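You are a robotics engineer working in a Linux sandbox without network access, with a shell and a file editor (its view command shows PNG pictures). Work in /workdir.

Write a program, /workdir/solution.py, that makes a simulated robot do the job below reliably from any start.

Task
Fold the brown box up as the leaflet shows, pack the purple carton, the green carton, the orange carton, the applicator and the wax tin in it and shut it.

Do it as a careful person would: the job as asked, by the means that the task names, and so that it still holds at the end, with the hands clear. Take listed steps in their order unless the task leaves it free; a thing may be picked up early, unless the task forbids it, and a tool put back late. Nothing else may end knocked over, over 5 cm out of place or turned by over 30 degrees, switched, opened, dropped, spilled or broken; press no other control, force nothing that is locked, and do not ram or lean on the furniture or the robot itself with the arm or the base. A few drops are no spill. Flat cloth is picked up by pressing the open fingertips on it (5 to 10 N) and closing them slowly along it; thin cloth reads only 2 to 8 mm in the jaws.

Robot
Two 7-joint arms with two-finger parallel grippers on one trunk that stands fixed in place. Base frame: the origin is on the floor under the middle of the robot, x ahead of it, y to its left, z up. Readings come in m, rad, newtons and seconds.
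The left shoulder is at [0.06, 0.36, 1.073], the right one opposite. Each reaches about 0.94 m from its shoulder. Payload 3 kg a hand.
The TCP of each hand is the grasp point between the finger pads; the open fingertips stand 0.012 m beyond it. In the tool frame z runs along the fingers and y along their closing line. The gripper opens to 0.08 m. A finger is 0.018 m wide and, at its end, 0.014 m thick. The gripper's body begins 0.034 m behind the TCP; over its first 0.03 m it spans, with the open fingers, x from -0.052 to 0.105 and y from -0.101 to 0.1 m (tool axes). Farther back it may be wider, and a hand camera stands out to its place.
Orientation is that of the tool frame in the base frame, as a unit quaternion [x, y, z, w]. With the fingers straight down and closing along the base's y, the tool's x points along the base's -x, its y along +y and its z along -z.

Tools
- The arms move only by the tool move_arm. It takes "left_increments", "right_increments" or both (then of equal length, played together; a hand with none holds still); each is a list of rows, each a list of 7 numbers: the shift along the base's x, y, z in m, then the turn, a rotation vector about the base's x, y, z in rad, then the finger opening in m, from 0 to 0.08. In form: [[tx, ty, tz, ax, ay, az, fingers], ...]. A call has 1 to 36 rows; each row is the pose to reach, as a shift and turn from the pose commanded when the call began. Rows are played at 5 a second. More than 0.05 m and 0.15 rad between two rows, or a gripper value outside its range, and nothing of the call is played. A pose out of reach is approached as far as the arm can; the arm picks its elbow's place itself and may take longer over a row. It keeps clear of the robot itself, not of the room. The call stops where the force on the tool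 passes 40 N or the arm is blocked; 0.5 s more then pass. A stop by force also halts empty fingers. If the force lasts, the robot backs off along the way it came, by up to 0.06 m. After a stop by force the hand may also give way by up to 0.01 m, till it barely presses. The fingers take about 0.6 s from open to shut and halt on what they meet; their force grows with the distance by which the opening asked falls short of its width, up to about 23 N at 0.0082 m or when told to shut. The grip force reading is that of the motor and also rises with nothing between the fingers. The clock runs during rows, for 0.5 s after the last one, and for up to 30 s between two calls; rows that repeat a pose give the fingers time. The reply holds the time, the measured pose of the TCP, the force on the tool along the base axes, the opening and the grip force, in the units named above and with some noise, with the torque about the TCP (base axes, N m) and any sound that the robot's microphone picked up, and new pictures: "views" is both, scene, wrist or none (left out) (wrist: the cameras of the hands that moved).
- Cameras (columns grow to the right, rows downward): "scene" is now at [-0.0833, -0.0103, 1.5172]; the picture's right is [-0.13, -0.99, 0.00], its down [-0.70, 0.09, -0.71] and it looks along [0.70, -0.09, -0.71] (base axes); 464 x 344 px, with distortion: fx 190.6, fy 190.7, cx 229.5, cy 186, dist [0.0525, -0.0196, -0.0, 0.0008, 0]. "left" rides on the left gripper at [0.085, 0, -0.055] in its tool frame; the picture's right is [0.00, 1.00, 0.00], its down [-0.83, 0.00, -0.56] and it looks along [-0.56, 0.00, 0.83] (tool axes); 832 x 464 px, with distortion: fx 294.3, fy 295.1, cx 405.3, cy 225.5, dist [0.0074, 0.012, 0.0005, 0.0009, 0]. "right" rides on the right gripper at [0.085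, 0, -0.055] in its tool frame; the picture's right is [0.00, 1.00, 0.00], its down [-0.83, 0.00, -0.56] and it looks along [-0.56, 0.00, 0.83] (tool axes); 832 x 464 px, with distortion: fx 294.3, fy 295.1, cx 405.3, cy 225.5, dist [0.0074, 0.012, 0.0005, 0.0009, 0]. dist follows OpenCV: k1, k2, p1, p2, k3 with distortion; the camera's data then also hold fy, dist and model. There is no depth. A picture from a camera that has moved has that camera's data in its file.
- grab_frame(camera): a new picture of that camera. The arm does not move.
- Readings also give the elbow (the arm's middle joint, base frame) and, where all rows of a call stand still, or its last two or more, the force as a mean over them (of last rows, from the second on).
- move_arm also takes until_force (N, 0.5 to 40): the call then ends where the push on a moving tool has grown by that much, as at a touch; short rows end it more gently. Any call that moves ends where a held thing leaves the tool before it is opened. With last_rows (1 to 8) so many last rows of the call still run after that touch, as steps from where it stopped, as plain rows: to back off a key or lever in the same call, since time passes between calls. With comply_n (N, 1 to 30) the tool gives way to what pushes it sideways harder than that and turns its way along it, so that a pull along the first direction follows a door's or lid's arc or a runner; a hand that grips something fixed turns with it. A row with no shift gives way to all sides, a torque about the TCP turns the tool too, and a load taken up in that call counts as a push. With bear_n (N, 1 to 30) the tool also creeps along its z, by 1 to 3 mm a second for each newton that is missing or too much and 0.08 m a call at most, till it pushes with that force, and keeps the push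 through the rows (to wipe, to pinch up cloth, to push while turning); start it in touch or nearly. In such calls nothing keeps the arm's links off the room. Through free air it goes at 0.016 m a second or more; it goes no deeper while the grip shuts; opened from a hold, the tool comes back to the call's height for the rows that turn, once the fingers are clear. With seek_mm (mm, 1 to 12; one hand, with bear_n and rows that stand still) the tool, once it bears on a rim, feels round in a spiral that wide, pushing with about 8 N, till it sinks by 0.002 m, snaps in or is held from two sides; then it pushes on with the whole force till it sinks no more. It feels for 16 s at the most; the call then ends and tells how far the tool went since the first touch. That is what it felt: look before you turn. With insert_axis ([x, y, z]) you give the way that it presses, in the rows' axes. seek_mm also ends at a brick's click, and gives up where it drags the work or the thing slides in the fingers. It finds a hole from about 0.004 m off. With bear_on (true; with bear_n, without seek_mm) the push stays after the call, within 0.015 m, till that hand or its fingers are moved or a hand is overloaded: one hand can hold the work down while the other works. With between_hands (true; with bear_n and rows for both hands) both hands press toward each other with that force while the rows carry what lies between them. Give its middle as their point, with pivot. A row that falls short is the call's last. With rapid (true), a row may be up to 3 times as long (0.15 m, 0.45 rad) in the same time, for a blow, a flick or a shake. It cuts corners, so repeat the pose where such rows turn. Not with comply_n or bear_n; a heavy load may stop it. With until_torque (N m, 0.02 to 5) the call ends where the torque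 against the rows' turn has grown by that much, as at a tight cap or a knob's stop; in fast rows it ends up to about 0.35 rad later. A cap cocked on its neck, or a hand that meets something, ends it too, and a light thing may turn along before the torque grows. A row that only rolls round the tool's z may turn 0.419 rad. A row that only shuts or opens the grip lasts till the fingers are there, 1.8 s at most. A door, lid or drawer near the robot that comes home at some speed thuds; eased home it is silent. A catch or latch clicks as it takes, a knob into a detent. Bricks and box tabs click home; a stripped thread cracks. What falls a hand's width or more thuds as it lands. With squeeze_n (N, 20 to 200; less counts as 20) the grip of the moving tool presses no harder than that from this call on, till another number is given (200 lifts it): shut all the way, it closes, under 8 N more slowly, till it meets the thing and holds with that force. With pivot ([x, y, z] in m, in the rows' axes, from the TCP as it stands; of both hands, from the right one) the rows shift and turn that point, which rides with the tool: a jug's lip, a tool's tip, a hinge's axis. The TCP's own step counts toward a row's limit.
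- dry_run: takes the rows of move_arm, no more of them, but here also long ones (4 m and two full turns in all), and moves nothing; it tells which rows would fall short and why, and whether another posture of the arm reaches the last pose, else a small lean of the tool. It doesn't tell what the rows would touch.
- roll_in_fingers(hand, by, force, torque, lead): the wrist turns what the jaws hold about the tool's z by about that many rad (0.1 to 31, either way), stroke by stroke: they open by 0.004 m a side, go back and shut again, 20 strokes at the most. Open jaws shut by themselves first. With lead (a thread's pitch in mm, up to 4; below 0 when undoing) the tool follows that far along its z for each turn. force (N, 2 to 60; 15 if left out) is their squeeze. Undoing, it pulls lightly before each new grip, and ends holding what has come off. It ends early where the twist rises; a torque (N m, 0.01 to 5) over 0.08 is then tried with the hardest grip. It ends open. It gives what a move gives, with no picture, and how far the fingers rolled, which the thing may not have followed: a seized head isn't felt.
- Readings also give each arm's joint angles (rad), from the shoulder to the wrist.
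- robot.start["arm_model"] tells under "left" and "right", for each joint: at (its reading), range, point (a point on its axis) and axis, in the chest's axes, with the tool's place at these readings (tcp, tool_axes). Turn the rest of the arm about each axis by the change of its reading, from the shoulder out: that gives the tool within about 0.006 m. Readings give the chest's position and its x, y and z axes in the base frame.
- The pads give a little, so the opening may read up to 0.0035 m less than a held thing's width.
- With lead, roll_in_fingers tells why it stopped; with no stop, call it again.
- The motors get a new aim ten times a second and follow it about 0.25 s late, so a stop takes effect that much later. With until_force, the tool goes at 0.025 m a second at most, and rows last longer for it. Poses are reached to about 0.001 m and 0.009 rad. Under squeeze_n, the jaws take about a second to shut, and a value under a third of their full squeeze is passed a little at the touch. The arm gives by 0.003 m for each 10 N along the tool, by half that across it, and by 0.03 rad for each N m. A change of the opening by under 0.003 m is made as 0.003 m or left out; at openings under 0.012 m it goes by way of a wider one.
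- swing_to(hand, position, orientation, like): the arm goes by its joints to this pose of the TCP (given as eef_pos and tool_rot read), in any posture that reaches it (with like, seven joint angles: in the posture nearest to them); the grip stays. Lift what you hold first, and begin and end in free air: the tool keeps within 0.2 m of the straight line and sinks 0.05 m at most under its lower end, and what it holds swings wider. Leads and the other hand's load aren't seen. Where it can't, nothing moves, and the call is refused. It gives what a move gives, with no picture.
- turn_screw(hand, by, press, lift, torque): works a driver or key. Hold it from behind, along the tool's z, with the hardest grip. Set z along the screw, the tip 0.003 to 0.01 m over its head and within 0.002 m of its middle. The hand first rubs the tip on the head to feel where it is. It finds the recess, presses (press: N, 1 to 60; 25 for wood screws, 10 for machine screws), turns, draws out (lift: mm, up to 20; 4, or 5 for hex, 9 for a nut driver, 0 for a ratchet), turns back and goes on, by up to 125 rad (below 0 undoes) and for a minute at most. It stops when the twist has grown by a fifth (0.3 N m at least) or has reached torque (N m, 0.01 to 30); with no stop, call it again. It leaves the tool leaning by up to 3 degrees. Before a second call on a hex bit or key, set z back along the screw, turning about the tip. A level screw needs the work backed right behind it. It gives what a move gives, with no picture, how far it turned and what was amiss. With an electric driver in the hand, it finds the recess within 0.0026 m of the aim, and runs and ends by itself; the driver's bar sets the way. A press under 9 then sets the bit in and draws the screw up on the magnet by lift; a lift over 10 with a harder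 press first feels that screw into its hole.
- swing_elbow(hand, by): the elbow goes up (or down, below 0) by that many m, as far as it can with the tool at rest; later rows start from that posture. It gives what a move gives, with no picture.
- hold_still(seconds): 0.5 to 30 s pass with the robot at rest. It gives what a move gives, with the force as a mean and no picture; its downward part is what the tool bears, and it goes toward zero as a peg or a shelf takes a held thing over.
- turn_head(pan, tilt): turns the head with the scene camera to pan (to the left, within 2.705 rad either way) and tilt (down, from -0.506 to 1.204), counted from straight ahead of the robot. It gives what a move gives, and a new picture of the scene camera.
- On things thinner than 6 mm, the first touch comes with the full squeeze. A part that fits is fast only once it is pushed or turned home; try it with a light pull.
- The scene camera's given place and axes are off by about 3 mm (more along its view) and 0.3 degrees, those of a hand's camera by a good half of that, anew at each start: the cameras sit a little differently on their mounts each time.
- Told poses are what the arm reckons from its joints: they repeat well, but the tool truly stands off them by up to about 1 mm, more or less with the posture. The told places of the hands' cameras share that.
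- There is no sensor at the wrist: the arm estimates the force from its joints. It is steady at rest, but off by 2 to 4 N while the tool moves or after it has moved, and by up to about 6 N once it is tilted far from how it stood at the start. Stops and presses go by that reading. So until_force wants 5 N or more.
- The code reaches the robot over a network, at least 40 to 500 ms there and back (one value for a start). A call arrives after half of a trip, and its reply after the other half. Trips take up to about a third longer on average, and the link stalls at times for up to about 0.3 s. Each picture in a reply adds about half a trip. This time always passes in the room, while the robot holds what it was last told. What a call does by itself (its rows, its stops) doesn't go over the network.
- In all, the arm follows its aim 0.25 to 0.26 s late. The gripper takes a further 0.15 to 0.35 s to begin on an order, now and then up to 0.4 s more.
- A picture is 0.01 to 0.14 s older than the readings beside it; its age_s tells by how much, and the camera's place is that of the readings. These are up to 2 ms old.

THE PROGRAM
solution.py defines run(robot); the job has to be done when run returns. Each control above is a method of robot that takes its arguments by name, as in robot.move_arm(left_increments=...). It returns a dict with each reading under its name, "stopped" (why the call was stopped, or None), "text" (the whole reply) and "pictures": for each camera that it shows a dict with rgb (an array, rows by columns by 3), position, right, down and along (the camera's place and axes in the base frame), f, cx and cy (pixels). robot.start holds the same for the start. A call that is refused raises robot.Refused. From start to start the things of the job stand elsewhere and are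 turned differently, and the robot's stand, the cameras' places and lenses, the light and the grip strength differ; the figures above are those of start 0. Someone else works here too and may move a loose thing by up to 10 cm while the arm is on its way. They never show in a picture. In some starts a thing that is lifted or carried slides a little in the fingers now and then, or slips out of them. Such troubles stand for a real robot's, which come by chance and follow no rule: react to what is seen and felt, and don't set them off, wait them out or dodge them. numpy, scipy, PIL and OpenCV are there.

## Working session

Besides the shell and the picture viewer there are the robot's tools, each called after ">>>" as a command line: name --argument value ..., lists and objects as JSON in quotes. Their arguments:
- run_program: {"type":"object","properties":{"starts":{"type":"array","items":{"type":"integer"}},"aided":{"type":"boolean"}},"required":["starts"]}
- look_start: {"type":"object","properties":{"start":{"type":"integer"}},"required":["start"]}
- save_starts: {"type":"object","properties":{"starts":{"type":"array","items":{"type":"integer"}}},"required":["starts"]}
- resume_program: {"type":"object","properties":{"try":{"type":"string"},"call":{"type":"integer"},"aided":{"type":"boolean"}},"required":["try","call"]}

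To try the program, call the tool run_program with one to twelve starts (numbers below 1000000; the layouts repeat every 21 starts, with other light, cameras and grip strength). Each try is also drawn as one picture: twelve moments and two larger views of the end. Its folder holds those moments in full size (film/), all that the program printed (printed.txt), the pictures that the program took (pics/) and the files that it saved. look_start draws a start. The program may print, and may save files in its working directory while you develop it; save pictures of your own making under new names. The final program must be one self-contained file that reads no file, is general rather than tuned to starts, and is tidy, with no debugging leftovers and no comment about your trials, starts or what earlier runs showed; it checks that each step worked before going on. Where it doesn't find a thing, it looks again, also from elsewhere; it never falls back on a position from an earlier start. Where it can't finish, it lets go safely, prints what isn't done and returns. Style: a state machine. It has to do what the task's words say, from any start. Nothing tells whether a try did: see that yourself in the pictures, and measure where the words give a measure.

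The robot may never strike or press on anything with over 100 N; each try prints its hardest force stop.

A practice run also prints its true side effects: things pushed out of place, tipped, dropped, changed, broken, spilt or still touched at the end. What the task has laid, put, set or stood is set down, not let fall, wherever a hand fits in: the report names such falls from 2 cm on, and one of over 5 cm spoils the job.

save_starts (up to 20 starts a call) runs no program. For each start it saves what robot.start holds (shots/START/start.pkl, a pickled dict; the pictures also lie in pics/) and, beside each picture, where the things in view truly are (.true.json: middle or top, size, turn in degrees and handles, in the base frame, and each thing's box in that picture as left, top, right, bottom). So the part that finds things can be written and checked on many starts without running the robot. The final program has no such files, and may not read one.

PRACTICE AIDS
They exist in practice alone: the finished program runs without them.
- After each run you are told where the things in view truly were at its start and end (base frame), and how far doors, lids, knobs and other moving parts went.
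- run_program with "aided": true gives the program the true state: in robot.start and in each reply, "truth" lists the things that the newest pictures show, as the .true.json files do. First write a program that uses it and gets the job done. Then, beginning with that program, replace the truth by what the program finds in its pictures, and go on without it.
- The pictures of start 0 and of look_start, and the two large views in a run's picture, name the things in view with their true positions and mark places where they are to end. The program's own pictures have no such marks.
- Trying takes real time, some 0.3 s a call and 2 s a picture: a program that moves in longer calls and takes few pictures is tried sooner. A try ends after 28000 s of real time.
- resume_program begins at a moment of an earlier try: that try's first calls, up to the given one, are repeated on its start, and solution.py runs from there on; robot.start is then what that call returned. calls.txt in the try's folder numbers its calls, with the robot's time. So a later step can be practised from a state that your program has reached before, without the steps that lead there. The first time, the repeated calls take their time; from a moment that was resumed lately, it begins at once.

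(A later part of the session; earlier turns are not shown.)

```bash
cd /workdir && cat dev/l.sh; for s in 10 11 14 16 17; do echo "== $s"; dev/l.sh 096_start$s | grep -v " moved [^b]" | awk '/roll_front/{p=1} p{print} /w 45/{if(p) exit}' | cut -c1-170; done
```

```text
#!/bin/bash
# l.sh RUN from to : compact log
awk -v a=${2:-0} -v b=${3:-99999} '$1+0>=a && $1+0<=b' /workdir/runs/$1/log.txt | grep -v "^  File\|^    [a-z]\|level\|end roll" | sed -E 's/ call [0-9]+//; s/stopped in row/row/; s/the force on the tool passed its limit.*/40N/; s/ q(0\.[89][0-9]|1\.[0-9]+)$//; s/ +/ /g' | awk '{ if ($2=="box") {$1=""; $2=""; printf " |%s", $0} else printf "\n%s", $0 } END {print ""}' | cut -c1-${W:-200}
== 10
 723 roll_front
 747 STOP row 36 (left hand): the held thing left the tool; the commanded 
 755 pinched (0.632,-0.188,+0.8) FW=90 WT=70 IW=110 RS=88 RFE=90 RBE=44 LS=87 LFE=90 LBE=48 0 [ 0. -0. -1.] [-1. -2. 6.]
 758 pressed (0.632,-0.188,+0.8) 0 [ 0. -0. -1.] [-5. 4. 24.]
 761 SOUND heard: click, click
 761 eased (0.633,-0.188,+0.6) WT=89 IW=90 0 [-1. 1. -0.] [-8. 3. 26.] |  (0.633,-0.188,+0.7) LS=89
 780 press_ridge
 792 -> 55.0001919890567 |  (0.633,-0.187,+0.8)
 800 carry |  (0.631,-0.166,+0.0)
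 821 pry fold 1 w 45 |  (0.631,-0.153,-0.1) FL=18
== 11
 816 roll_front
 847 pinched (0.627,-0.189,+0.2) FW=90 WT=69 IW=111 RS=88 RFE=90 RBE=44 LS=87 LFE=90 LBE=48 0 [-0. 1. 1.] [-0. 2. 6.]
 850 pressed (0.628,-0.189,+0.3) 0 [-1. 1. 1.] [-9. 7. 25.]
 851 STOP row 1 (left hand): 40N
 851 eased (0.628,-0.188,+0.3) IW=106 0 [-0. 1. -0.] [-1. 2. 4.]
 854 pinched (0.627,-0.189,+0.2) IW=110 0 [-1. 1. -0.] [0. 1. 0.]
 857 pressed (0.628,-0.189,+0.1) 0 [-1. 1. -0.] [-6. 7. 24.]
 858 STOP row 2 (left hand): 40N
 858 eased (0.628,-0.189,+0.0) 0 [-0. 1. -0.] [-1. 0. 2.]
 861 pinched (0.628,-0.189,+0.0) 0 [-0. 1. -0.] [1. 0. 0.]
 864 pressed (0.629,-0.190,+0.2) WT=72 0 [-0. 1. -0.] [-7. 7. 24.]
 865 STOP row 1 (left hand): 40N
 865 eased (0.630,-0.190,+0.0) WT=70 0 [-0. 1. 0.] [-0. 1. 4.]
 868 pinched (0.630,-0.189,+0.0) WT=66 IW=114 0 [-1. 1. 0.] [-0. 1. 0.]
 870 pressed (0.631,-0.190,+0.0) 0 [-1. 1. 0.] [-5. 6. 22.]
 874 eased (0.632,-0.187,-0.0) WT=73 IW=99 0 [-0. 1. -0.] [-6. 8. 27.]
 877 pinched (0.631,-0.189,-0.0) WT=71 IW=109 0 [-0. 1. -0.] [1. 1. 8.]
 880 pressed (0.631,-0.189,+0.3) 0 [-0. 1. -0.] [-5. 6. 23.]
 883 SOUND heard: click, click
 883 eased (0.631,-0.189,+0.3) WT=89 IW=90 0 [-1. 1. -0.] [-5. 4. 25.] |  (0.631,-0.189,+0.0) LS=89
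 903 press_ridge
 916 -> 55.20069596868149 |  (0.632,-0.189,+0.1)
 924 carry |  (0.628,-0.166,+0.3)
 944 pry fold 0 w 45 |  (0.628,-0.157,+0.0) FL=18
== 14
 1002 roll_front
 1028 short left [ 0.588 -0.108 0.765] by 0.015 0.10 stretch 0.624 F [-3. -3. 14.] ['g', 'roll_front', 'must', 'move'] [0.428, 0.887, 0.34, 1.557, -0.288, 0.682, 0.86]
 1028 lost SETBACK the left hand did not arrive (out of reach)
 1032 short left [ 0.59 -0.112 0.878] by 0.013 0.09 stretch 0.609 F [ 0. -0. -0.] ['run', 'withdraw', 'retreat', 'move'] [0.433, 0.726, 0.356, 1.552, -0.295, 0.923, 0.878
 1058 roll_front
 1090 pinched (0.633,-0.201,+0.2) FW=91 WT=56 IW=123 RS=91 RFE=90 RBE=44 LS=86 LFE=90 LBE=49 0 [-1. -1. -1.] [1. 1. 3.]
 1092 pressed (0.634,-0.202,+0.1) WT=59 IW=120 0 [-1. -1. -1.] [-5. 7. 24.]
 1094 STOP row 1 (left hand): 40N
 1094 eased (0.634,-0.198,+0.5) WT=48 IW=118 RS=88 0 [-0. -1. -0.] [-1. -1. 2.]
 1095 STOP row 2 (left hand): the held thing left the tool; the commanded p
 1097 pinched (0.634,-0.203,+0.2) WT=58 IW=122 0 [-0. -1. -0.] [ 0. -2. -1.]
 1100 pressed (0.636,-0.205,+0.2) 0 [-0. -1. -0.] [-5. 5. 25.]
 1103 eased (0.636,-0.203,+0.1) WT=67 IW=107 0 [-0. -1. -0.] [-5. 2. 26.]
 1107 pinched (0.635,-0.204,+0.2) IW=114 0 [-0. -1. -0.] [-0. -0. 8.]
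 1109 pressed (0.636,-0.204,+0.1) 0 [-0. -1. -0.] [-6. 6. 25.]
 1113 eased (0.636,-0.205,+0.3) WT=69 IW=108 0 [-0. -1. -0.] [-7. 5. 26.]
 1116 pinched (0.635,-0.204,+0.3) IW=111 0 [-0. -1. -0.] [-1. -0. 8.]
 1118 pressed (0.636,-0.204,+0.3) 0 [-0. -1. -0.] [-7. 3. 23.]
 1122 eased (0.636,-0.205,+0.3) IW=106 0 [-0. -1. -0.] [-5. 2. 25.]
 1126 pinched (0.636,-0.204,+0.3) IW=111 0 [-0. -1. -0.] [ 2. -1. 6.]
 1128 pressed (0.636,-0.205,+0.3) 0 [-0. -1. -0.] [-6. 4. 24.]
 1132 eased (0.636,-0.205,+0.0) IW=107 0 [-0. -1. -0.] [-6. 4. 25.]
 1135 pinched (0.636,-0.204,+0.2) IW=111 0 [-0. -1. -0.] [ 1. -1. 8.]
 1138 pressed (0.636,-0.204,+0.1) 0 [-0. -0. -0.] [-5. 4. 25.]
 1141 eased (0.636,-0.205,+0.0) IW=109 0 [-0. -0. -0.] [-6. 3. 26.] |  (0.633,-0.201,+0.7) FW=52 WT=37 IW=77 RS=84 RFE=83 LFE=83 E:WT-10 E:IW+10 E:LFE+7
 1162 roll_front
 1193 pinched (0.631,-0.201,+0.4) FW=90 WT=59 IW=120 RS=88 RFE=90 LFE=90 0 [-0. 0. 0.] [-1. -1. 0.]
 1195 pressed (0.633,-0.202,+0.3) 0 [-0. 0. 0.] [-7. 5. 24.]
 1197 STOP row 2 (left hand): 40N
 1197 eased (0.632,-0.200,+0.3) IW=110 0 [-1. 0. 0.] [-1. -0. 4.]
 1200 pinched (0.632,-0.203,+0.3) IW=120 BW=-2 0 [-1. 0. 0.] [ 1. -1. -2.]
 1202 pressed (0.634,-0.204,+0.2) 0 [-0. 0. 0.] [-8. 6. 25.]
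 1206 eased (0.634,-0.204,+0.3) WT=69 IW=107 BW=0 0 [-0. 0. 0.] [-6. 4. 25.]
 1209 pinched (0.633,-0.204,+0.2) WT=67 IW=113 0 [-0. 0. 0.] [ 0. -3. 5.]
 1212 pressed (0.634,-0.204,+0.3) 0 [-0. 0. 0.] [-7. 4. 25.]
 1215 eased (0.634,-0.204,+0.6) WT=69 IW=105 0 [-0. 0. 0.] [-7. 4. 27.]
 1218 pinched (0.634,-0.204,+0.2) IW=111 0 [-0. 0. 0.] [ 2. -2. 6.]
 1221 pressed (0.634,-0.204,+0.3) 0 [-0. 0. 0.] [-5. 4. 25.]
 1225 eased (0.634,-0.204,+0.3) IW=108 0 [-0. 0. 0.] [-7. 5. 27.]
 1228 pinched (0.634,-0.204,+0.0) IW=110 0 [-0. 0. 0.] [-1. -0. 10.]
 1231 pressed (0.634,-0.204,+0.3) 0 [-0. 0. 0.] [-8. 5. 26.]
 1235 eased (0.635,-0.205,+0.3) 0 [-0. 0. 0.] [-7. 4. 26.]
 1238 pinched (0.634,-0.204,+0.2) 0 [-0. 0. 0.] [-0. -1. 10.]
 1240 pressed (0.634,-0.204,+0.3) 0 [-0. 0. 0.] [-7. 4. 23.]
 1244 eased (0.634,-0.205,+0.3) IW=108 0 [-0. 0. 0.] [-7. 4. 26.] |  (0.631,-0.191,+0.2) FW=52 WT=36 IW=77 RS=84 RFE=83 LFE=83 E:WT-16 E:IW+16 E:LFE+7
 1266 roll_front
 1295 pinched (0.631,-0.190,+0.4) FW=90 WT=59 IW=120 RS=88 RFE=90 LFE=90 0 [ 0. -1. -1.] [ 0. -2. -1.]
 1298 pressed (0.633,-0.192,+0.6) 0 [ 0. -1. -1.] [-6. 5. 24.]
 1302 eased (0.633,-0.191,+0.5) WT=70 IW=104 0 [ 0. -1. -1.] [-3. 0. 18.]
 1305 pinched (0.632,-0.190,+0.5) WT=68 IW=112 0 [ 0. -1. -1.] [-1. -1. 1.]
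 1308 pressed (0.633,-0.191,+0.5) 0 [ 0. -1. -1.] [-6. 4. 23.]
 1311 eased (0.633,-0.191,+0.6) WT=69 IW=105 0 [-0. -1. -1.] [-7. 2. 25.]
 1314 pinched (0.633,-0.192,+0.6) IW=111 0 [ 0. -1. -1.] [ 2. -2. 6.]
 1317 pressed (0.633,-0.192,+0.6) 0 [ 0. -1. -0.] [-6. 4. 26.]
 1321 eased (0.633,-0.192,+0.8) IW=109 0 [ 0. -1. -0.] [-6. 3. 26.]
 1324 pinched (0.633,-0.191,+0.5) 0 [ 0. -1. -0.] [ 1. -3. 6.]
 1326 pressed (0.633,-0.192,+0.5) IW=111 0 [ 0. -1. -0.] [-8. 4. 24.]
 1330 eased (0.633,-0.192,+0.4) IW=109 0 [ 0. -1. -0.] [-6. 3. 26.]
 1333 pinched (0.632,-0.191,+0.5) IW=111 0 [ 0. -1. -0.] [ 2. -2. 5.]
 1336 pressed (0.633,-0.192,+0.6) 0 [ 0. -1. -0.] [-5. 4. 22.]
 1340 eased (0.633,-0.192,+0.6) IW=108 0 [ 0. -1. -0.] [-5. 3. 26.]
 1343 pinched (0.633,-0.192,+0.5) IW=110 0 [ 0. -1. -1.] [-0. -1. 6.]
 1345 pressed (0.633,-0.192,+0.6) 0 [ 0. -1. -0.] [-6. 5. 24.]
 1349 eased (0.633,-0.192,+0.6) 0 [ 0. -1. -0.] [-6. 4. 25.] |  (0.629,-0.191,+1.2) FW=53 WT=38 IW=76 RS=85 RFE=83 LFE=83 E:WT-11 E:IW+11 E:RFE+7 E:LFE+9
 1370 roll_front
 1399 pinched (0.628,-0.191,+1.3) FW=90 WT=59 IW=121 RS=88 RFE=90 LFE=90 0 [-2. 0. 2.] [ 0. -1. -1.]
 1402 pressed (0.629,-0.192,+1.2) 0 [-2. 0. 2.] [-7. 4. 24.]
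 1406 eased (0.630,-0.190,+1.3) WT=69 IW=104 0 [-3. 0. 2.] [-6. 3. 26.]
 1409 pinched (0.630,-0.191,+1.3) IW=111 0 [-3. 0. 2.] [1. 1. 8.]
 1411 pressed (0.631,-0.192,+1.6) 0 [-3. 0. 2.] [-6. 5. 22.]
 1415 eased (0.631,-0.192,+1.3) IW=105 0 [-3. 0. 2.] [-4. 2. 25.]
 1418 pinched (0.630,-0.191,+1.6) IW=111 0 [-3. 0. 2.] [ 1. -2. 6.]
 1421 pressed (0.631,-0.191,+1.7) 0 [-3. 0. 2.] [-7. 5. 26.]
 1424 eased (0.631,-0.191,+1.6) IW=108 0 [-3. 0. 2.] [-8. 5. 26.]
 1428 pinched (0.630,-0.191,+1.5) IW=110 0 [-3. -0. 2.] [-0. -1. 8.]
 1430 pressed (0.630,-0.191,+1.6) 0 [-3. -0. 2.] [-7. 5. 25.]
 1434 SOUND heard: click, click
 1434 eased (0.631,-0.191,+1.7) WT=81 IW=99 0 [-3. -0. 2.] [-7. 5. 26.] |  (0.631,-0.191,+1.6) LS=89
 1454 press_ridge
 1466 -> 54.20004798910649 |  (0.631,-0.191,+1.6)
 1474 carry |  (0.630,-0.166,+0.0)
 1495 pry fold 0 w 45 |  (0.630,-0.159,-0.4) FL=19
== 16
 745 roll_front
 772 STOP row 3 (left hand): the held thing left the tool; the commanded p
 780 pinched (0.627,-0.187,+0.4) FW=90 WT=71 IW=102 RS=88 RFE=90 LS=84 LFE=90 0 [ 1. -1. 0.] [ 0. -0. 9.]
 782 pressed (0.627,-0.187,+0.4) IW=104 0 [ 1. -1. 0.] [-6. 6. 24.]
 785 eased (0.628,-0.185,+0.4) WT=79 IW=89 0 [ 0. -1. 1.] [-8. 7. 27.]
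 788 pinched (0.627,-0.185,+0.2) WT=76 IW=94 0 [ 0. -1. 1.] [-1. 3. 6.]
 790 pressed (0.628,-0.185,+0.5) 0 [ 0. -1. 1.] [-6. 6. 23.]
 794 eased (0.628,-0.186,+0.2) IW=96 0 [ 0. -1. 1.] [-5. 8. 28.]
 796 pinched (0.628,-0.186,+0.6) WT=72 IW=102 0 [ 0. -1. 1.] [-3. 0. 5.]
 799 pressed (0.628,-0.186,+0.8) IW=104 0 [ 0. -1. 1.] [-5. 6. 25.]
 802 eased (0.628,-0.186,+0.7) 0 [ 0. -1. 1.] [-6. 7. 26.]
 805 pinched (0.628,-0.187,+0.6) IW=109 0 [ 0. -1. 1.] [ 0. -0. 5.]
 808 pressed (0.628,-0.187,+0.5) WT=74 IW=107 0 [ 0. -1. 1.] [-7. 6. 24.]
 811 SOUND heard: click, click
 811 eased (0.628,-0.187,+0.5) WT=90 IW=90 0 [ 0. -1. 1.] [-4. 3. 26.] |  (0.628,-0.187,+0.6) LS=89 E(-0.3,2.6,0.0)
 832 press_ridge
 844 -> 52.6009839350603 |  (0.628,-0.186,+0.7) WT=91 IW=88
 852 pry fold -1 w 45 |  (0.627,-0.179,+0.4) FL=18
== 17
 749 roll_front
 775 STOP row 4 (left hand): the held thing left the tool; the commanded p
 783 pinched (0.630,-0.191,+0.6) FW=91 WT=56 IW=123 RS=90 RFE=90 RBE=44 LS=88 LFE=90 LBE=49 0 [ 1. -2. 1.] [1. 4. 3.]
 785 pressed (0.631,-0.192,+0.3) WT=59 IW=121 0 [ 1. -2. 1.] [-7. 9. 24.]
 793 eased (0.634,-0.189,+1.1) WT=54 IW=119 BW=-2 RS=88 3 [ 1. -2. 1.] [-2. 4. 13.]
 796 pinched (0.631,-0.191,+0.4) WT=58 IW=122 BW=-1 0 [ 1. -2. 1.] [ 0. 4. -2.]
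 799 pressed (0.632,-0.192,+0.5) 0 [ 1. -2. 0.] [-8. 10. 23.]
 802 eased (0.632,-0.192,+0.2) WT=69 IW=105 0 [ 1. -2. 0.] [-7. 6. 27.]
 805 pinched (0.632,-0.192,+0.6) IW=110 0 [ 1. -1. 0.] [-0. 2. 6.]
 808 pressed (0.632,-0.192,+0.3) 0 [ 1. -2. 0.] [-6. 9. 25.]
 811 eased (0.633,-0.192,+0.3) 0 [ 1. -1. 0.] [-6. 9. 27.]
 814 pinched (0.632,-0.192,+0.5) IW=112 0 [ 1. -2. 0.] [1. 1. 5.]
 816 pressed (0.633,-0.192,+0.5) WT=68 0 [ 1. -2. -0.] [-6. 8. 26.]
 820 eased (0.633,-0.192,+0.5) WT=69 IW=105 0 [ 1. -1. -0.] [-7. 7. 26.]
 823 pinched (0.633,-0.192,+0.8) IW=111 0 [ 1. -1. -0.] [0. 2. 9.]
 826 pressed (0.633,-0.192,+0.8) 0 [ 1. -1. -0.] [-6. 9. 26.]
 830 eased (0.633,-0.193,+0.8) IW=106 0 [ 1. -1. -0.] [-3. 6. 26.]
 833 pinched (0.633,-0.192,+0.7) IW=111 0 [ 1. -1. -0.] [0. 1. 7.]
 835 pressed (0.633,-0.192,+0.8) 0 [ 1. -1. -0.] [-5. 8. 24.]
 838 eased (0.633,-0.193,+0.6) IW=108 0 [ 1. -1. -0.] [-4. 6. 26.] |  (0.630,-0.191,+0.7) FW=53 WT=38 IW=76 RS=85 RFE=84 LS=85 LFE=84 E:WT-8 E:IW+8 E:RFE+6 E:LFE+6
 857 roll_front
 886 pinched (0.629,-0.190,+0.9) FW=90 WT=59 IW=120 RS=88 RFE=90 LFE=90 0 [-0. -2. 0.] [-1. 3. -2.]
 888 pressed (0.630,-0.191,+0.9) 0 [ 0. -2. 0.] [-8. 10. 24.]
 896 eased (0.631,-0.190,+1.3) WT=69 IW=105 0 [ 0. -2. 1.] [-2. 6. 17.]
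 899 pinched (0.629,-0.190,+1.0) WT=63 IW=117 0 [ 0. -2. 1.] [-0. 3. 0.]
 902 pressed (0.631,-0.192,+1.0) 0 [ 0. -2. 1.] [-8. 9. 24.]
 905 eased (0.631,-0.192,+1.0) WT=69 IW=106 0 [ 0. -2. 1.] [-7. 8. 27.]
 908 pinched (0.631,-0.191,+1.1) IW=111 0 [ 0. -2. 1.] [0. 3. 9.]
 910 pressed (0.631,-0.191,+1.1) 0 [ 0. -2. 0.] [-7. 9. 23.]
 914 eased (0.631,-0.192,+0.8) IW=109 0 [ 0. -2. 0.] [-7. 12. 27.]
 917 pinched (0.631,-0.191,+1.1) IW=111 0 [ 0. -2. 1.] [-1. 4. 6.]
 920 pressed (0.631,-0.191,+1.1) 0 [ 0. -2. 1.] [-5. 10. 24.]
 923 eased (0.631,-0.192,+0.9) IW=109 0 [ 0. -2. 0.] [-8. 10. 27.]
 926 pinched (0.631,-0.191,+1.1) 0 [ 0. -2. 1.] [2. 2. 5.]
 928 pressed (0.631,-0.191,+1.1) IW=111 0 [ 0. -2. 0.] [-6. 11. 26.]
 932 eased (0.631,-0.192,+1.0) 0 [ 0. -2. 1.] [-7. 10. 25.]
 935 pinched (0.631,-0.191,+1.1) 0 [ 0. -2. 1.] [2. 2. 5.]
 937 pressed (0.631,-0.191,+1.1) 0 [ 0. -2. 1.] [-5. 7. 23.]
 941 eased (0.631,-0.191,+1.1) IW=106 0 [ 0. -2. 0.] [-9. 9. 27.] |  (0.629,-0.189,+1.3) FW=53 WT=38 IW=76 RS=85 RFE=83 LFE=83 E:WT-12 E:IW+11 E:LFE+8
 962 roll_front
 990 pinched (0.628,-0.188,+1.1) FW=90 WT=59 IW=120 RS=88 RFE=90 LFE=90 0 [ 0. -2. -0.] [-0. 2. 1.]
 993 pressed (0.629,-0.189,+1.1) 0 [ 0. -2. -0.] [-7. 9. 23.]
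 996 eased (0.629,-0.188,+1.1) WT=71 IW=103 0 [ 0. -2. -0.] [-5. 6. 26.]
 1000 pinched (0.629,-0.189,+1.4) WT=69 IW=111 0 [ 0. -2. -0.] [-2. 5. 8.]
 1002 pressed (0.629,-0.189,+1.4) 0 [ 0. -2. 0.] [-5. 7. 22.]
 1006 eased (0.629,-0.190,+1.4) IW=108 0 [ 0. -2. 0.] [-7. 11. 27.]
 1008 pinched (0.629,-0.189,+1.3) IW=110 0 [ 0. -2. 0.] [-2. 4. 10.]
 1011 pressed (0.629,-0.189,+1.4) 0 [ 0. -2. 0.] [-7. 8. 24.]
 1014 eased (0.630,-0.189,+1.6) 0 [ 0. -2. 0.] [-6. 7. 26.]
 1017 pinched (0.629,-0.189,+1.6) 0 [ 0. -2. 0.] [-0. 4. 9.]
 1020 pressed (0.630,-0.189,+1.7) 0 [ 0. -2. 0.] [-5. 6. 22.]
 1023 eased (0.630,-0.189,+1.6) IW=109 0 [ 0. -2. 0.] [-6. 9. 27.]
 1026 pinched (0.629,-0.189,+1.4) IW=111 0 [ 0. -2. 0.] [-2. 4. 8.]
 1029 pressed (0.629,-0.189,+1.5) 0 [ 0. -2. 0.] [-7. 9. 25.]
 1032 eased (0.630,-0.189,+1.6) IW=108 0 [ 0. -2. 0.] [-6. 7. 26.]
 1035 pinched (0.630,-0.189,+1.6) IW=110 0 [ 0. -2. 0.] [-1. 2. 4.]
 1038 pressed (0.630,-0.189,+1.6) 0 [ 0. -2. 0.] [-8. 8. 25.]
 1041 eased (0.630,-0.189,+1.6) 0 [ 0. -2. 0.] [-6. 7. 26.] |  (0.628,-0.190,+1.9) FW=53 WT=38 IW=76 RS=85 RFE=83 LFE=83 E:WT+3 E:RFE+7 E:LFE+10
 1062 roll_front
 1090 pinched (0.627,-0.188,+1.8) FW=90 WT=59 IW=120 RS=88 RFE=90 LFE=90 0 [ 1. -3. 2.] [-1. 4. -1.]
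 1093 pressed (0.628,-0.189,+1.9) 0 [ 1. -3. 2.] [-7. 9. 24.]
 1096 eased (0.629,-0.188,+1.9) WT=72 IW=102 0 [ 0. -3. 3.] [-7. 7. 26.]
 1100 pinched (0.628,-0.189,+1.7) WT=69 IW=111 0 [ 0. -3. 3.] [2. 2. 7.]
 1102 pressed (0.628,-0.189,+1.8) 0 [ 0. -3. 3.] [-4. 7. 22.]
 1105 eased (0.628,-0.189,+1.6) IW=107 0 [ 0. -3. 3.] [-5. 8. 26.]
 1108 pinched (0.628,-0.188,+1.9) IW=110 0 [ 0. -3. 3.] [0. 2. 6.]
 1111 pressed (0.628,-0.189,+1.9) 0 [ 0. -3. 3.] [-8. 10. 24.]
 1114 eased (0.629,-0.190,+1.9) 0 [ 0. -3. 3.] [-7. 9. 28.]
 1117 pinched (0.628,-0.189,+1.9) 0 [ 0. -3. 3.] [1. 5. 7.]
 1120 pressed (0.628,-0.189,+1.9) 0 [ 0. -3. 3.] [-6. 10. 24.]
 1123 eased (0.628,-0.189,+1.9) IW=109 0 [ 0. -3. 3.] [-5. 8. 26.]
 1126 pinched (0.628,-0.189,+1.9) IW=111 0 [ 0. -3. 3.] [-2. 2. 6.]
 1128 pressed (0.629,-0.189,+1.8) 0 [ 0. -3. 3.] [-8. 8. 25.]
 1132 eased (0.629,-0.189,+2.0) 0 [ 0. -3. 3.] [-7. 9. 26.]
 1135 pinched (0.628,-0.189,+1.9) 0 [ 0. -3. 3.] [1. 4. 8.]
 1137 pressed (0.629,-0.189,+2.0) 0 [ 0. -3. 3.] [-7. 9. 22.]
 1141 eased (0.629,-0.189,+1.9) IW=109 0 [ 0. -3. 3.] [-6. 8. 25.] |  (0.626,-0.189,+2.4) FW=53 WT=39 IW=76 RS=85 RFE=84 LFE=84 E:WT-6 E:IW+5 E:RFE+6 E:LFE+7
 1162 roll_front
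 1191 pinched (0.625,-0.188,+2.2) FW=90 WT=59 IW=120 RS=88 RFE=90 LFE=90 0 [-0. -2. 3.] [-1. 4. 0.]
 1193 pressed (0.627,-0.190,+2.4) 0 [-0. -2. 3.] [-5. 6. 24.]
 1197 eased (0.627,-0.188,+2.2) WT=68 IW=105 0 [-0. -2. 3.] [-2. 6. 20.]
 1200 pinched (0.625,-0.188,+2.3) WT=64 IW=115 0 [-0. -2. 3.] [1. 3. 0.]
 1203 pressed (0.626,-0.189,+2.4) 0 [-0. -2. 3.] [-5. 7. 22.]
 1206 eased (0.626,-0.189,+2.2) WT=69 IW=107 0 [-0. -2. 3.] [-7. 9. 26.]
 1209 pinched (0.626,-0.189,+2.2) IW=111 0 [-0. -2. 3.] [1. 3. 8.]
 1212 pressed (0.626,-0.189,+2.2) 0 [-0. -2. 3.] [-4. 7. 22.]
 1215 eased (0.627,-0.189,+2.5) 0 [-0. -2. 3.] [-8. 7. 27.]
 1218 pinched (0.627,-0.189,+2.2) 0 [-0. -2. 3.] [1. 0. 5.]
 1220 pressed (0.627,-0.189,+2.2) 0 [-0. -2. 3.] [-6. 7. 24.]
 1224 eased (0.627,-0.189,+2.4) 0 [-0. -2. 3.] [-7. 9. 27.]
 1227 pinched (0.627,-0.189,+2.5) 0 [-0. -2. 3.] [-2. 5. 11.]
 1229 pressed (0.627,-0.190,+2.5) 0 [-0. -2. 3.] [-4. 9. 25.]
 1233 eased (0.627,-0.190,+2.5) IW=108 0 [-0. -2. 3.] [-4. 7. 26.]
 1236 pinched (0.626,-0.189,+2.4) IW=111 0 [-0. -2. 3.] [1. 3. 1.]
 1238 pressed (0.627,-0.189,+2.4) 0 [-0. -2. 3.] [-8. 11. 25.]
 1242 eased (0.627,-0.190,+2.5) IW=109 0 [-0. -2. 3.] [-7. 8. 25.] |  (0.624,-0.188,+2.8) FW=53 WT=39 IW=76 RS=85 RFE=84 LFE=84 E(-0.8,-2.3,-0.0) E:WT+3 E:IW-4 E:RFE+6 E:
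 1264 roll_front
 1292 pinched (0.624,-0.186,+2.8) FW=90 WT=59 IW=120 RS=88 RFE=90 LFE=90 0 [ 0. -2. 1.] [-0. 2. -2.]
 1295 pressed (0.625,-0.187,+2.8) 0 [ 0. -2. 1.] [-8. 10. 23.]
 1298 eased (0.626,-0.185,+2.9) WT=71 IW=102 0 [ 0. -2. 2.] [-4. 8. 26.]
 1302 pinched (0.626,-0.186,+3.3) WT=69 IW=112 0 [ 0. -2. 2.] [0. 3. 5.]
 1304 pressed (0.626,-0.187,+3.2) 0 [ 0. -2. 2.] [-6. 11. 25.]
 1308 eased (0.626,-0.187,+3.1) IW=106 0 [ 0. -2. 2.] [-6. 7. 26.]
 1311 pinched (0.626,-0.186,+3.1) IW=111 0 [ 0. -2. 2.] [-1. 2. 7.]
 1313 pressed (0.626,-0.187,+3.1) 0 [ 0. -2. 2.] [-6. 9. 23.]
 1317 eased (0.627,-0.187,+3.0) IW=107 0 [ 0. -2. 2.] [-7. 8. 27.]
 1320 pinched (0.626,-0.186,+3.2) IW=110 0 [ 0. -2. 2.] [-0. 1. 6.]
 1322 pressed (0.626,-0.187,+3.0) 0 [ 0. -2. 2.] [-7. 9. 25.]
 1326 SOUND heard: click, click
 1326 eased (0.627,-0.187,+3.0) WT=80 IW=100 0 [ 0. -2. 2.] [-5. 4. 26.] |  (0.627,-0.187,+3.1) LS=89
 1346 press_ridge
 1358 -> 54.60023978179851 |  (0.626,-0.187,+3.2)
 1366 pry fold 0 w 45 |  (0.626,-0.178,+3.0) FL=19
```

```bash
cd /workdir && for s in 10 11 14 15 16 17; do echo "== $s"; grep -v " moved" runs/096_start$s/log.txt | awk '/w 58.5/{p=1} p{if(!q && last) print last; q=1; print; n++} {if($2=="box") last=$0} n>9{exit}' | cut -c1-130; done; python3 dev/strokes.py 47 081 | sed 's/.*WT:/WT:/; s/|.*//'; diff <(sed -n '/def pry/,/def level/p' keep/src_081/d_hands.py) <(sed -n '/def pry/,/def level/p' src/d_hands.py) | grep '^<'
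```

```text
== 10
  513    box (0.631,-0.188,+0.7) RFE=82 q1.01
  513 pry fold 0 w 58.5 call 184
  528    level table 0.78 roll -1.84 high 0.09 F 23 e 106
  539    end roll 33.6 inset 8.4 gap 53.0 grip 1 F 6,24
  550    box (0.629,-0.194,+1.0) WT=11 q1.01
  550 pry fold 10 w 58.5 call 200
  564    end roll 34.7 inset 8.4 gap 50.8 grip 0 F 4,20
  576    box (0.628,-0.200,+1.4) WT=14 q1.00
  576 bend fold 13 w 58.5 call 212
  591    end roll 33.7 inset 31.8 gap 65.7 grip 4 F 2,23
  602    box (0.627,-0.204,+1.6) WT=24 q1.02
== 11
  588    box (0.625,-0.188,+0.2) RFE=81 q0.96
  588 pry fold 0 w 58.5 call 210
  606    level table 0.98 roll -1.49 high 0.17 F 25 e 106
  611    end roll 33.7 inset 7.8 gap 51.7 grip 0 F 4,31
  623    box (0.624,-0.194,+0.4) WT=7 q0.96
  623 pry fold 6 w 58.5 call 227
  638    end roll 36.0 inset 9.1 gap 51.7 grip 0 F 5,23
  650    box (0.622,-0.200,+0.6) WT=10 q0.95
  650 bend fold 9 w 58.5 call 239
  664    end roll 33.1 inset 31.5 gap 68.4 grip 0 F 5,23
  675    box (0.621,-0.204,+0.9) WT=19 q0.96
== 14
  569    box (0.629,-0.189,+0.1) RFE=80 q1.00
  569 pry fold -1 w 58.5 call 194
  587    level table 1.13 roll -1.49 high 0.12 F 25 e 109
  602    end roll 34.5 inset 10.6 gap 53.2 grip 4 F 4,29
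  614    box (0.628,-0.193,+0.5) WT=2 IW=13 E:WT+10 E:IW-13 q0.94
  614 bend fold 12 w 58.5 call 212
  629    end roll 33.7 inset 32.7 gap 68.8 grip 0 F 5,25
  642    box (0.627,-0.196,+0.8)  E:WT+10 E:IW-14 q0.93
  642 bend fold 13 w 58.5 call 223
  657    end roll 33.6 inset 33.0 gap 65.1 grip 0 F 3,24
  669    box (0.627,-0.198,+0.9) WT=6 IW=22 E:IW-22 q0.89
== 15
  522    box (0.618,-0.234,+0.8) RS=81 RFE=81 q1.04
  522 pry fold 0 w 58.5 call 163
  539    level table 0.50 roll -1.84 high 0.27 F 25 e 96
  554    end roll 33.7 inset 10.8 gap 54.2 grip 4 F 5,25
  567    box (0.617,-0.239,+1.1) WT=6 IW=9 E:WT+8 E:IW-9 q1.01
  567 bend fold 14 w 58.5 call 179
  584    end roll 33.4 inset 33.6 gap 64.8 grip 0 F 2,22
  596    box (0.617,-0.242,+1.4) WT=11 IW=17 E:WT+14 E:IW-17 q0.99
  596 bend fold 25 w 58.5 call 190
  614    end roll 27.1 inset 33.7 gap 16.4 grip 9 F 7,23
  616    STOP stopped in row 2 (right hand): the held thing left the tool; the commanded 
== 16
  560    box (0.626,-0.206,+0.3) RS=81 RFE=82 q1.02
  560 pry fold 0 w 58.5 call 191
  576    level table 0.93 roll -1.83 high 0.04 F 23 e 108
  587    end roll 33.8 inset 9.3 gap 52.8 grip 3 F 7,25
  600    box (0.625,-0.214,+0.6) WT=10 IW=3 q1.03
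  600 bend fold 12 w 58.5 call 207
  614    end roll 33.7 inset 32.0 gap 68.9 grip 0 F 5,22
  626    box (0.623,-0.218,+0.5)  q1.00
  626 bend fold 13 w 58.5 call 218
  641    end roll 33.4 inset 32.2 gap 65.8 grip 3 F 2,21
  654    box (0.623,-0.226,+0.9) WT=21 IW=5 E:WT+4 q1.04
== 17
  560    box (0.628,-0.190,+0.5) RFE=81 q1.00
  560 pry fold 0 w 58.5 call 195
  577    level table 1.33 roll -1.26 high 0.23 F 24 e 106
  592    end roll 34.8 inset 9.8 gap 49.6 grip 0 F -1,24
  604    box (0.627,-0.195,+1.1) WT=3 IW=11 E:WT+9 E:IW-11 q0.95
  604 bend fold 12 w 58.5 call 213
  618    end roll 33.4 inset 33.1 gap 66.4 grip 0 F -0,23
  630    box (0.625,-0.197,+1.2) IW=21 E:WT+16 E:IW-21 q0.91
  630 bend fold 20 w 58.5 call 224
  643    end roll 33.8 inset 34.2 gap 60.8 grip 1 F 0,21
  655    box (0.625,-0.201,+1.5) WT=6 IW=29 E:WT-4 q0.94
WT: p2 p2 p9 b11 b18 b24 b28 b47!24 b67 
WT: p6 b6 b6 b6 b6 b6 b6 b6 b7 b7 b7 b7 b7 b7 b7 b7 b7 b7 b7 b7 b7 b7 b7 b7 b7 b7 b7 b7 b7!2 b16 b26 b66 
WT: p4 p9 b20 b29 b69 
WT: p8 b19 b26 b67 
WT: p8 b8 b8 b8 b8 b8 b8 b15 b25 b49!27
WT: p0 p0 p0 p0 p4 p9 b9 b9 b9 b18 b18 b23 b70 
<         """Cracks a flat crease: the outer finger pinches the panel's edge and rolls it up."""
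<         arms, inset, force = self.arms, 9, 19
<         gap = crease.width + inset - 9
<         roll = -math.degrees(3.9 / (gap + 9))
<         arms.travel(RIGHT, *crease.stance(inset + 16, roll, gap, 14), gap)
<         arms.move(RIGHT, crease.stance(inset + 16, roll, gap, 2), step=0.001, until_force=5)
<         table = self.height_of(crease, gap / 2 + 9) - CARD + self.DENT
<         arms.must(RIGHT, crease.stance(inset + 16, roll, gap, table + 10), crease.stance(inset - 5, roll, gap, table + 10),
<                   crease.stance(inset - 5, roll, gap, table + 5.6), step=0.006)
<         arms.move(RIGHT, crease.stance(inset + 2, roll, gap, table + 5.1), step=0.002)
<         if self.press_down(crease, roll, gap, CARD + 1.2, force, 0.6) and self.level(crease, gap, table, force):
<             for squeeze in (4.8, 3.1, 3.1):
<             poses = [(*crease.stance(r * inset / 520, r, gap - min(3, r / 10) * inset / 26), asked)
<                      for r in np.linspace(1.25, widest_roll(gap) + 3.5, 14)]
<             if not arms.reply['stopped']:
<                 arms.rows(RIGHT, arms.increments(crease.stance(0, 0, gap), poses))
```

```bash
cd /workdir && for s in 10 11 17; do echo "== $s"; grep -v " moved" runs/096_start$s/log.txt | awk '/overfold/{p=1} p{print; n++} n>34{exit}' | cut -c1-250; done; grep room runs/096_start*/log.txt | cut -c1-150
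```

```text
== 10
  940 overfold fold 70 w 45 call 357
  962    end roll 3.8 inset 67.3 gap 23.9 grip 1 F 2,24
  973    box (0.629,-0.206,+0.4) FL=102 q1.00
  973 bend fold 1 w 45 call 369
  989    end roll 25.5 inset 46.3 gap 43.4 grip 0 F 10,20
  998    box (0.640,-0.200,+5.2) RW=50 q1.10
  998 pry fold 0 w 45 call 379
 1017    level table 0.88 roll -2.11 high -0.00 F 26 e 283
 1027    end roll 31.7 inset 10.7 gap 36.9 grip 0 F 2,25
 1036    box (0.634,-0.200,+4.4) LW=7 q1.05
 1036 pry fold 6 w 45 call 396
 1058    end roll 34.0 inset 11.2 gap 38.7 grip 0 F 6,19
 1067    box (0.626,-0.199,+4.0) LW=22 E:LW+4 q1.03
 1067 bend fold 26 w 45 call 409
 1083    end roll 32.0 inset 47.1 gap 45.6 grip 1 F 10,21
 1092    box (0.602,-0.195,+0.5) LW=37 q1.03
 1092 carry call 420
 1112    box (0.631,-0.166,-0.1)  q1.06
 1112 turn_up fold 39 w 45 call 430
 1133    turned (0.629,-0.167,+0.1) LW=90 2 [ 0. -0.  0.] [ 1. -2.  0.]
 1143    box (0.633,-0.167,-0.4) LW=52 q1.04
 1143 carry call 442
 1162    box (0.632,-0.190,+0.0)  q1.00
 1179 tuck_ear near back ear call 458
 1194 tuck_ear far back ear call 462
 1220    box (0.632,-0.189,+0.7) RBE=87 LBE=84 q0.98
 1234 lift_lid call 477
 1263    box (0.632,-0.188,+0.9) BW=15 FL=100 RS=90 q0.94
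 1279 raise_back call 494
 1303    box (0.634,-0.188,+0.9) BW=29 E:LID+4 q0.89
 1316    box (0.634,-0.188,+1.0)  q0.92
 1327    goods wax(0.935,0.206,0)E(3,3,0,t0) in: 0
 1331    hover pur(0.687,0.144,-76)E(1,-3,1,t0)
 1331 pick purple carton left pitch 0 open 42 call 512
 1340    over gap 27.3 z 54 F -0 in hand [ 3. -0. -4.] tilt 0
== 11
 1046 overfold fold 70 w 45 call 399
 1057    STOP stopped in row 3 (right hand): the force on the tool passed its limit at 40
 1057    end roll 15.2 inset 65.8 gap 71.8 grip 0 F 1,2
 1070    box (0.625,-0.124,+0.3)  q1.02
 1070 carry call 409
 1090    box (0.627,-0.166,-0.1)  q1.02
 1090 overfold fold 70 w 45 call 419
 1112    end roll 4.1 inset 68.2 gap 24.4 grip 2 F 3,23
 1125    box (0.627,-0.185,-0.2) FL=102 q1.00
 1125 bend fold 0 w 45 call 431
 1140    STOP stopped in row 12 (right hand): the force on the tool passed its limit at 4
 1140    end roll 1.2 inset 47.3 gap 69.2 grip 2 F 1,0
 1150    box (0.634,-0.183,+1.2) RW=14 q0.99
 1150 bend fold 15 w 45 call 442
 1166    end roll 31.3 inset 45.9 gap 59.3 grip 0 F 12,25
 1176    box (0.638,-0.182,+2.0) RW=36 q1.01
 1176 turn_up fold 36 w 45 call 453
 1199    turned (0.638,-0.181,+2.4) RW=90 LW=2 2 [-2.  0. -0.] [-1.  1.  1.]
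 1206    short right [ 0.716 -0.41   0.907] by 0.143 0.32 stretch 0.569 F [-1. -0. -1.] ['view_from', 'travel', 'must', 'move'] [0.152, 0.417, -0.377, 1.904, -2.855, -0.571, 1.14]
 1206    lost SETBACK the right hand did not arrive (out of reach)
 1208    short right [ 0.564 -0.43   1.008] by 0.093 0.01 stretch 0.380 F [-1. -0. -2.] ['run', 'withdraw', 'retreat', 'move'] [0.161, 0.393, -0.387, 1.916, -2.861, -0.574, 1.141]
 1210    short right [ 0.48 -0.6   1.  ] by 0.168 0.32 stretch 0.422 F [ 0.  2. -1.] ['<lambda>', 'park', 'park', 'move'] [0.091, 0.321, -0.394, 1.977, -2.85, -0.571, 1.045]
 1212    short right [ 0.48 -0.6   1.  ] by 0.136 0.33 stretch 0.422 F [ 0.  0. -0.] ['park', 'park', 'must', 'move'] [0.026, 0.272, -0.4, 2.014, -2.831, -0.571, 0.955]
 1214    short right [ 0.716 -0.41   0.907] by 0.195 0.35 stretch 0.569 F [-1. -1. -0.] ['view_from', 'travel', 'must', 'move'] [0.045, 0.283, -0.407, 2.005, -2.843, -0.567, 0.976]
 1214    lost SETBACK the right hand did not arrive (out of reach)
 1218    short right [ 0.529 -0.487  1.041] by 0.093 0.01 stretch 0.363 F [ 0. -0. -1.] ['run', 'withdraw', 'retreat', 'move'] [0.056, 0.258, -0.415, 2.016, -2.854, -0.572, 0.984]
 1220    short right [ 0.48 -0.6   1.  ] by 0.106 0.35 stretch 0.422 F [ 0.  0. -2.] ['<lambda>', 'park', 'park', 'move'] [0.005, 0.22, -0.428, 2.044, -2.843, -0.574, 0.909]
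 1222    short right [ 0.48 -0.6   1.  ] by 0.085 0.36 stretch 0.422 F [-2. -0. -1.] ['park', 'park', 'must', 'move'] [-0.04, 0.194, -0.433, 2.059, -2.82, -0.578, 0.838]
 1224    short right [ 0.716 -0.41   0.907] by 0.231 0.36 stretch 0.569 F [-0. -1. -1.] ['view_from', 'travel', 'must', 'move'] [-0.01, 0.22, -0.436, 2.035, -2.84, -0.576, 0.883]
 1224    lost SETBACK the right hand did not arrive (out of reach)
 1228    short right [ 0.51  -0.521  1.061] by 0.098 0.00 stretch 0.357 F [-0. -1. -0.] ['run', 'withdraw', 'retreat', 'move'] [0.003, 0.206, -0.443, 2.044, -2.857, -0.567, 0.899]
 1230    short right [ 0.48 -0.6   1.  ] by 0.067 0.38 stretch 0.422 F [ 1. -0. -1.] ['<lambda>', 'park', 'park', 'move'] [-0.052, 0.176, -0.454, 2.065, -2.827, -0.572, 0.815]
 1232    short right [ 0.48 -0.6   1.  ] by 0.048 0.39 stretch 0.422 F [ 0. -1. -1.] ['park', 'park', 'must', 'move'] [-0.188, 0.15, -0.347, 2.07, -2.857, -0.572, 0.799]
 1234    short right [ 0.716 -0.41   0.907] by 0.254 0.37 stretch 0.569 F [-0.  0. -2.] ['view_from', 'travel', 'must', 'move'] [-0.082, 0.188, -0.407, 2.04, -2.878, -0.569, 0.867]
 1234    lost SETBACK the right hand did not arrive (out of reach)
== 17
 1580 overfold fold 69 w 45 call 597
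 1600    end roll 4.2 inset 66.7 gap 23.6 grip 1 F 1,21
 1611    box (0.627,-0.192,-0.2) LID=-0 FL=102 q0.95
 1611 bend fold 0 w 45 call 608
 1627    STOP stopped in row 13 (right hand): the force on the tool passed its limit at 4
 1627    end roll 5.3 inset 45.1 gap 66.4 grip 0 F 1,3
 1637    box (0.635,-0.190,+1.1) RW=9 E:RW-5 q0.97
 1637 bend fold 4 w 45 call 619
 1654    end roll 24.3 inset 46.6 gap 44.0 grip 0 F 5,17
 1663    box (0.643,-0.188,+2.8) RW=48 q0.98
 1663 pry fold 0 w 45 call 629
 1682    level table 1.34 roll -2.03 high -0.03 F 22 e 277
 1697    end roll 31.4 inset 11.4 gap 40.8 grip 6 F 1,25
 1707    box (0.637,-0.188,+1.8) LW=20 q0.97
 1707 bend fold 18 w 45 call 646
 1724    end roll 30.8 inset 45.8 gap 54.4 grip 0 F 1,22
 1733    box (0.633,-0.188,+1.3) LW=44 E:LW-3 q0.98
 1733 turn_up fold 41 w 45 call 658
 1755    turned (0.631,-0.188,+1.5) LW=90 2 [-2. -0.  1.] [-0.  4. -1.]
 1766    box (0.634,-0.189,+0.8) LW=52 q0.97
 1766 turn_up fold 47 w 45 call 670
 1788    turned (0.636,-0.188,+0.8) RW=91 1 [-1. -2.  2.] [ 1.  2. -1.]
 1799    box (0.633,-0.188,+1.3) RW=51 q0.99
 1818 tuck_ear near back ear call 688
 1834 tuck_ear far back ear call 692
 1860    box (0.633,-0.186,+1.8) RS=90 RBE=86 LBE=85 q0.92
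 1876 lift_lid call 707
 1907    box (0.633,-0.186,+1.6) BW=15 q0.89
 1923 raise_back call 724
 1946    box (0.632,-0.187,+1.7) BW=30 q0.82
 1959    box (0.632,-0.186,+1.7)  q0.88
 1972    goods ora(0.716,0.128,88)E(0,3,-0,t0) app(0.776,0.129,85)E(1,7,-3,t0) wax(0.844,0.121,-10)E(4,1,0,t0) in: 0
 1976    hover pur(0.588,0.130,88)
 1976 pick purple carton left pitch 0 open 42 call 742
 1985    over gap 27.2 z 55 F -2 in hand [-1. -1. -3.] tilt 0
runs/096_start10/log.txt:   41 room edge 0.522 tray [0.642 0.082] [0.982 0.284] towel -0.626 mount [-0.7 -0.5 -0.2 -2.6  0.7 -1.2] (0.669,-0.189,-21.4
runs/096_start11/log.txt:   44 room edge 0.518 tray [0.55 0.09] [0.88  0.238] towel -0.626 mount [ 1.1  2.2 -1.   4.1 -0.6 -2.2] (0.697,-0.196,-15.2) 
runs/096_start14/log.txt:   43 room edge 0.520 tray [0.586 0.052] [0.916 0.222] towel -0.626 mount [-1.2 -0.7  1.6  0.8 -0.7 -0.8] (0.698,-0.247,-22.5
runs/096_start15/log.txt:   47 room edge 0.520 tray [ 0.548 -0.004] [0.88  0.164] towel -0.678 mount [ 0.7  0.1 -0.3  0.6  2.3  1.3] (0.702,-0.225,-2.
runs/096_start16/log.txt:   43 room edge 0.518 tray [0.548 0.022] [0.886 0.196] towel -0.628 mount [ 1.8  1.2 -1.6 -2.   2.8 -1.2] (0.711,-0.214,-22.0
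runs/096_start17/log.txt:   43 room edge 0.520 tray [0.552 0.056] [0.882 0.204] towel -0.626 mount [-0.1 -1.8  1.4 -1.6 -0.9  1. ] (0.668,-0.158,-12.4
```

```bash
cd /workdir && for r in runs/07[0-9]_* runs/08[0-9]_*; do [ -f $r/log.txt ] && grep -q "w 58.5" $r/log.txt && { echo -n "$r: "; grep -v " moved" $r/log.txt | awk '/pry.*w 58.5/{p=1} /pull_front/{exit} p && /end roll/{printf "[g%s f%s]", $8, $10} p && $2=="box"{for(i=3;i<=NF;i++) if($i ~ /^(WT|IW)=/) printf " %s", $i; printf ";"}' | cut -c1-260; echo; }; done; cat tmp/e1.py
```

```text
runs/071_start0: [g50.8 f0] WT=7;[g68.0 f3] WT=20;[g63.7 f0] WT=30;[g15.9 f0] WT=69;;

runs/071_start5: [g51.5 f0] WT=7;[g67.6 f0];[g67.9 f0] WT=8;[g68.1 f0];[g68.1 f3] WT=18;;[g64.2 f0] WT=27;[g15.1 f0] WT=68;;

runs/074_start1: [g52.0 f0];[g52.2 f0];[g51.8 f0] WT=2;;[g51.6 f0];[g51.2 f0] WT=4;[g53.2 f0] WT=9;;[g68.0 f0];[g68.2 f0] WT=18;[g60.8 f0];[g63.2 f0] WT=27;;[g23.0 f1] WT=51;;

runs/074_start12: [g51.3 f0];[g52.4 f0] WT=3;[g51.7 f0] WT=8;[g67.7 f0];;[g78.9 f0] WT=16;[g64.9 f2] WT=26;[g15.6 f0] WT=66;

runs/074_start21: [g52.3 f0] WT=4;[g51.9 f0] WT=8;[g68.3 f0];[g68.3 f0];[g67.9 f5] WT=14;;[g71.0 f0];[g65.1 f5] WT=23;[g12.5 f0] WT=70;;

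runs/074_start3: [g52.1 f0] WT=6;[g67.2 f0];[g64.7 f0];[g67.2 f0] WT=17;[g64.1 f0] WT=27;[g14.8 f0] WT=66;;

runs/074_start5: [g51.5 f0] WT=7;[g68.1 f0];[g67.1 f0] WT=16;[g64.5 f1] WT=27;;[g15.6 f0] WT=68;;

runs/074_start8: [g54.2 f1] WT=8;[g68.3 f4] WT=14;[g66.1 f3] WT=25;[g46.7 f0] WT=36;;[g41.4 f0] WT=42;;[g19.2 f0] WT=68;

runs/081_start2: [g52.6 f0] WT=2;[g52.3 f0];[g53.6 f0] WT=9;[g65.4 f0] WT=11;;[g68.3 f0] WT=18;[g65.0 f2] WT=24;[g64.3 f4] WT=28;;[g29.8 f0] WT=47;[g20.2 f0] WT=67;;

runs/081_start4: [g52.8 f0] WT=6;[g67.6 f0];[g67.6 f0];[g68.7 f0];;[g67.3 f0];[g68.7 f0];[g67.9 f0];[g68.4 f0];;[g65.8 f0] WT=7;[g65.3 f0];[g66.1 f0];[g67.6 f0];;[g68.7 f0];[g67.9 f0];[g69.0 f0];[g68.1 f0];;[g68.7 f0];[g67.6 f0];[g67.9 f0];[g67.9 f0];;[g67.9 f0];[g68.4 f0];[g6

runs/081_start42: [g50.8 f0] WT=4;[g50.5 f0] WT=9;[g67.8 f2] WT=20;[g63.9 f0] WT=29;[g16.0 f0] WT=69;;

runs/081_start6: [g60.3 f0] WT=8;[g64.5 f0] WT=19;[g71.7 f0] WT=26;;[g15.8 f0] WT=67;;

runs/081_start7: [g53.8 f0] WT=8;[g66.0 f0];[g67.7 f0];[g68.3 f0];[g68.3 f0];;[g68.3 f0];[g64.4 f0];[g68.3 f5] WT=15;[g65.3 f2] WT=25;[g24.4 f1] WT=49;;

runs/081_start9: [g51.5 f0];[g51.5 f0];[g52.1 f0];[g51.2 f0];;[g51.2 f0] WT=4;[g51.8 f0] WT=9;[g68.3 f0];[g68.3 f0];[g68.0 f0];;[g66.7 f0] WT=18;[g60.4 f0];[g62.0 f0] WT=23;[g12.9 f0] WT=70;;

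runs/088_start4: [g52.5 f0][g52.5 f0][g52.5 f0][g38.6 f0][g38.9 f0][g39.1 f0][g35.7 f0][g38.6 f0][g38.3 f0][g47.3 f0][g46.4 f0][g46.4 f0]

runs/089_start12: [g52.0 f0][g53.4 f0][g52.4 f0][g38.4 f0][g37.7 f0][g40.5 f7][g37.4 f1][g51.7 f0][g48.3 f5]

runs/089_start13: [g53.6 f4][g48.3 f0][g50.5 f0][g38.4 f0][g38.4 f0][g37.6 f0][g37.6 f0][g48.6 f5]

runs/089_start8: [g52.0 f0][g53.0 f0][g52.2 f0][g39.8 f5][g33.3 f0][g38.2 f7][g36.6 f0][g46.4 f0][g56.3 f0][g45.4 f0]

runs/089_start9: [g50.2 f0][g51.8 f0][g36.0 f0][g37.0 f0][g39.3 f2][g37.6 f0][g38.3 f0][g39.6 f1][g46.9 f0][g46.2 f0][g45.9 f0]


VARIANTS = [(5, (4.8, 3.1), 19), (8, (4.8, 3.1), 19), (5, (6.3, 3.1), 25), (8, (6.3, 3.1), 25)]
def fresh(A):
    take(A.robot.r.grab_frame(camera='right'))
    return true_box()
Hands.note = lambda self, tag: None
def run(robot):
    take(robot.start); job = Dev.job = Job(Spy(robot)); A, H = job.arms, job.hands
    job.eyes.room = Room(0.52, None, None)
    try:
        A.park(LEFT); A.park(RIGHT); take(robot.grab_frame(camera='scene'))
        k0 = {-227: 0, -224: 1, -55: 2, -132: 3}.get(round(Dev.things['brown box']['centre'][1] * 1000), 0)
        for k, n in enumerate(['far side', 'far wing', 'ridge', 'flap', 'near wing', 'near side']):
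            box = fresh(A); v = VARIANTS[(k + k0) % len(VARIANTS)]; out = []
            for t in range(3):
                c = Crease(box, n)
                if c.fold > 17: break
                H.before, H.after = 0, (0, 0)
                try: H.pry(c, *v)
                except Setback as e: out.append('SETBACK'); break
                box = fresh(A); out.append(f'{Crease(box, n).fold:.0f}(g{H.before:.0f}>{H.after[0]:.0f},{H.after[1]:.1f})')
            log('=>', v, n, *out)
    except Exception as e:
        log(traceback.format_exc()[-900:]); print('FAILED', repr(e)[:200])
```

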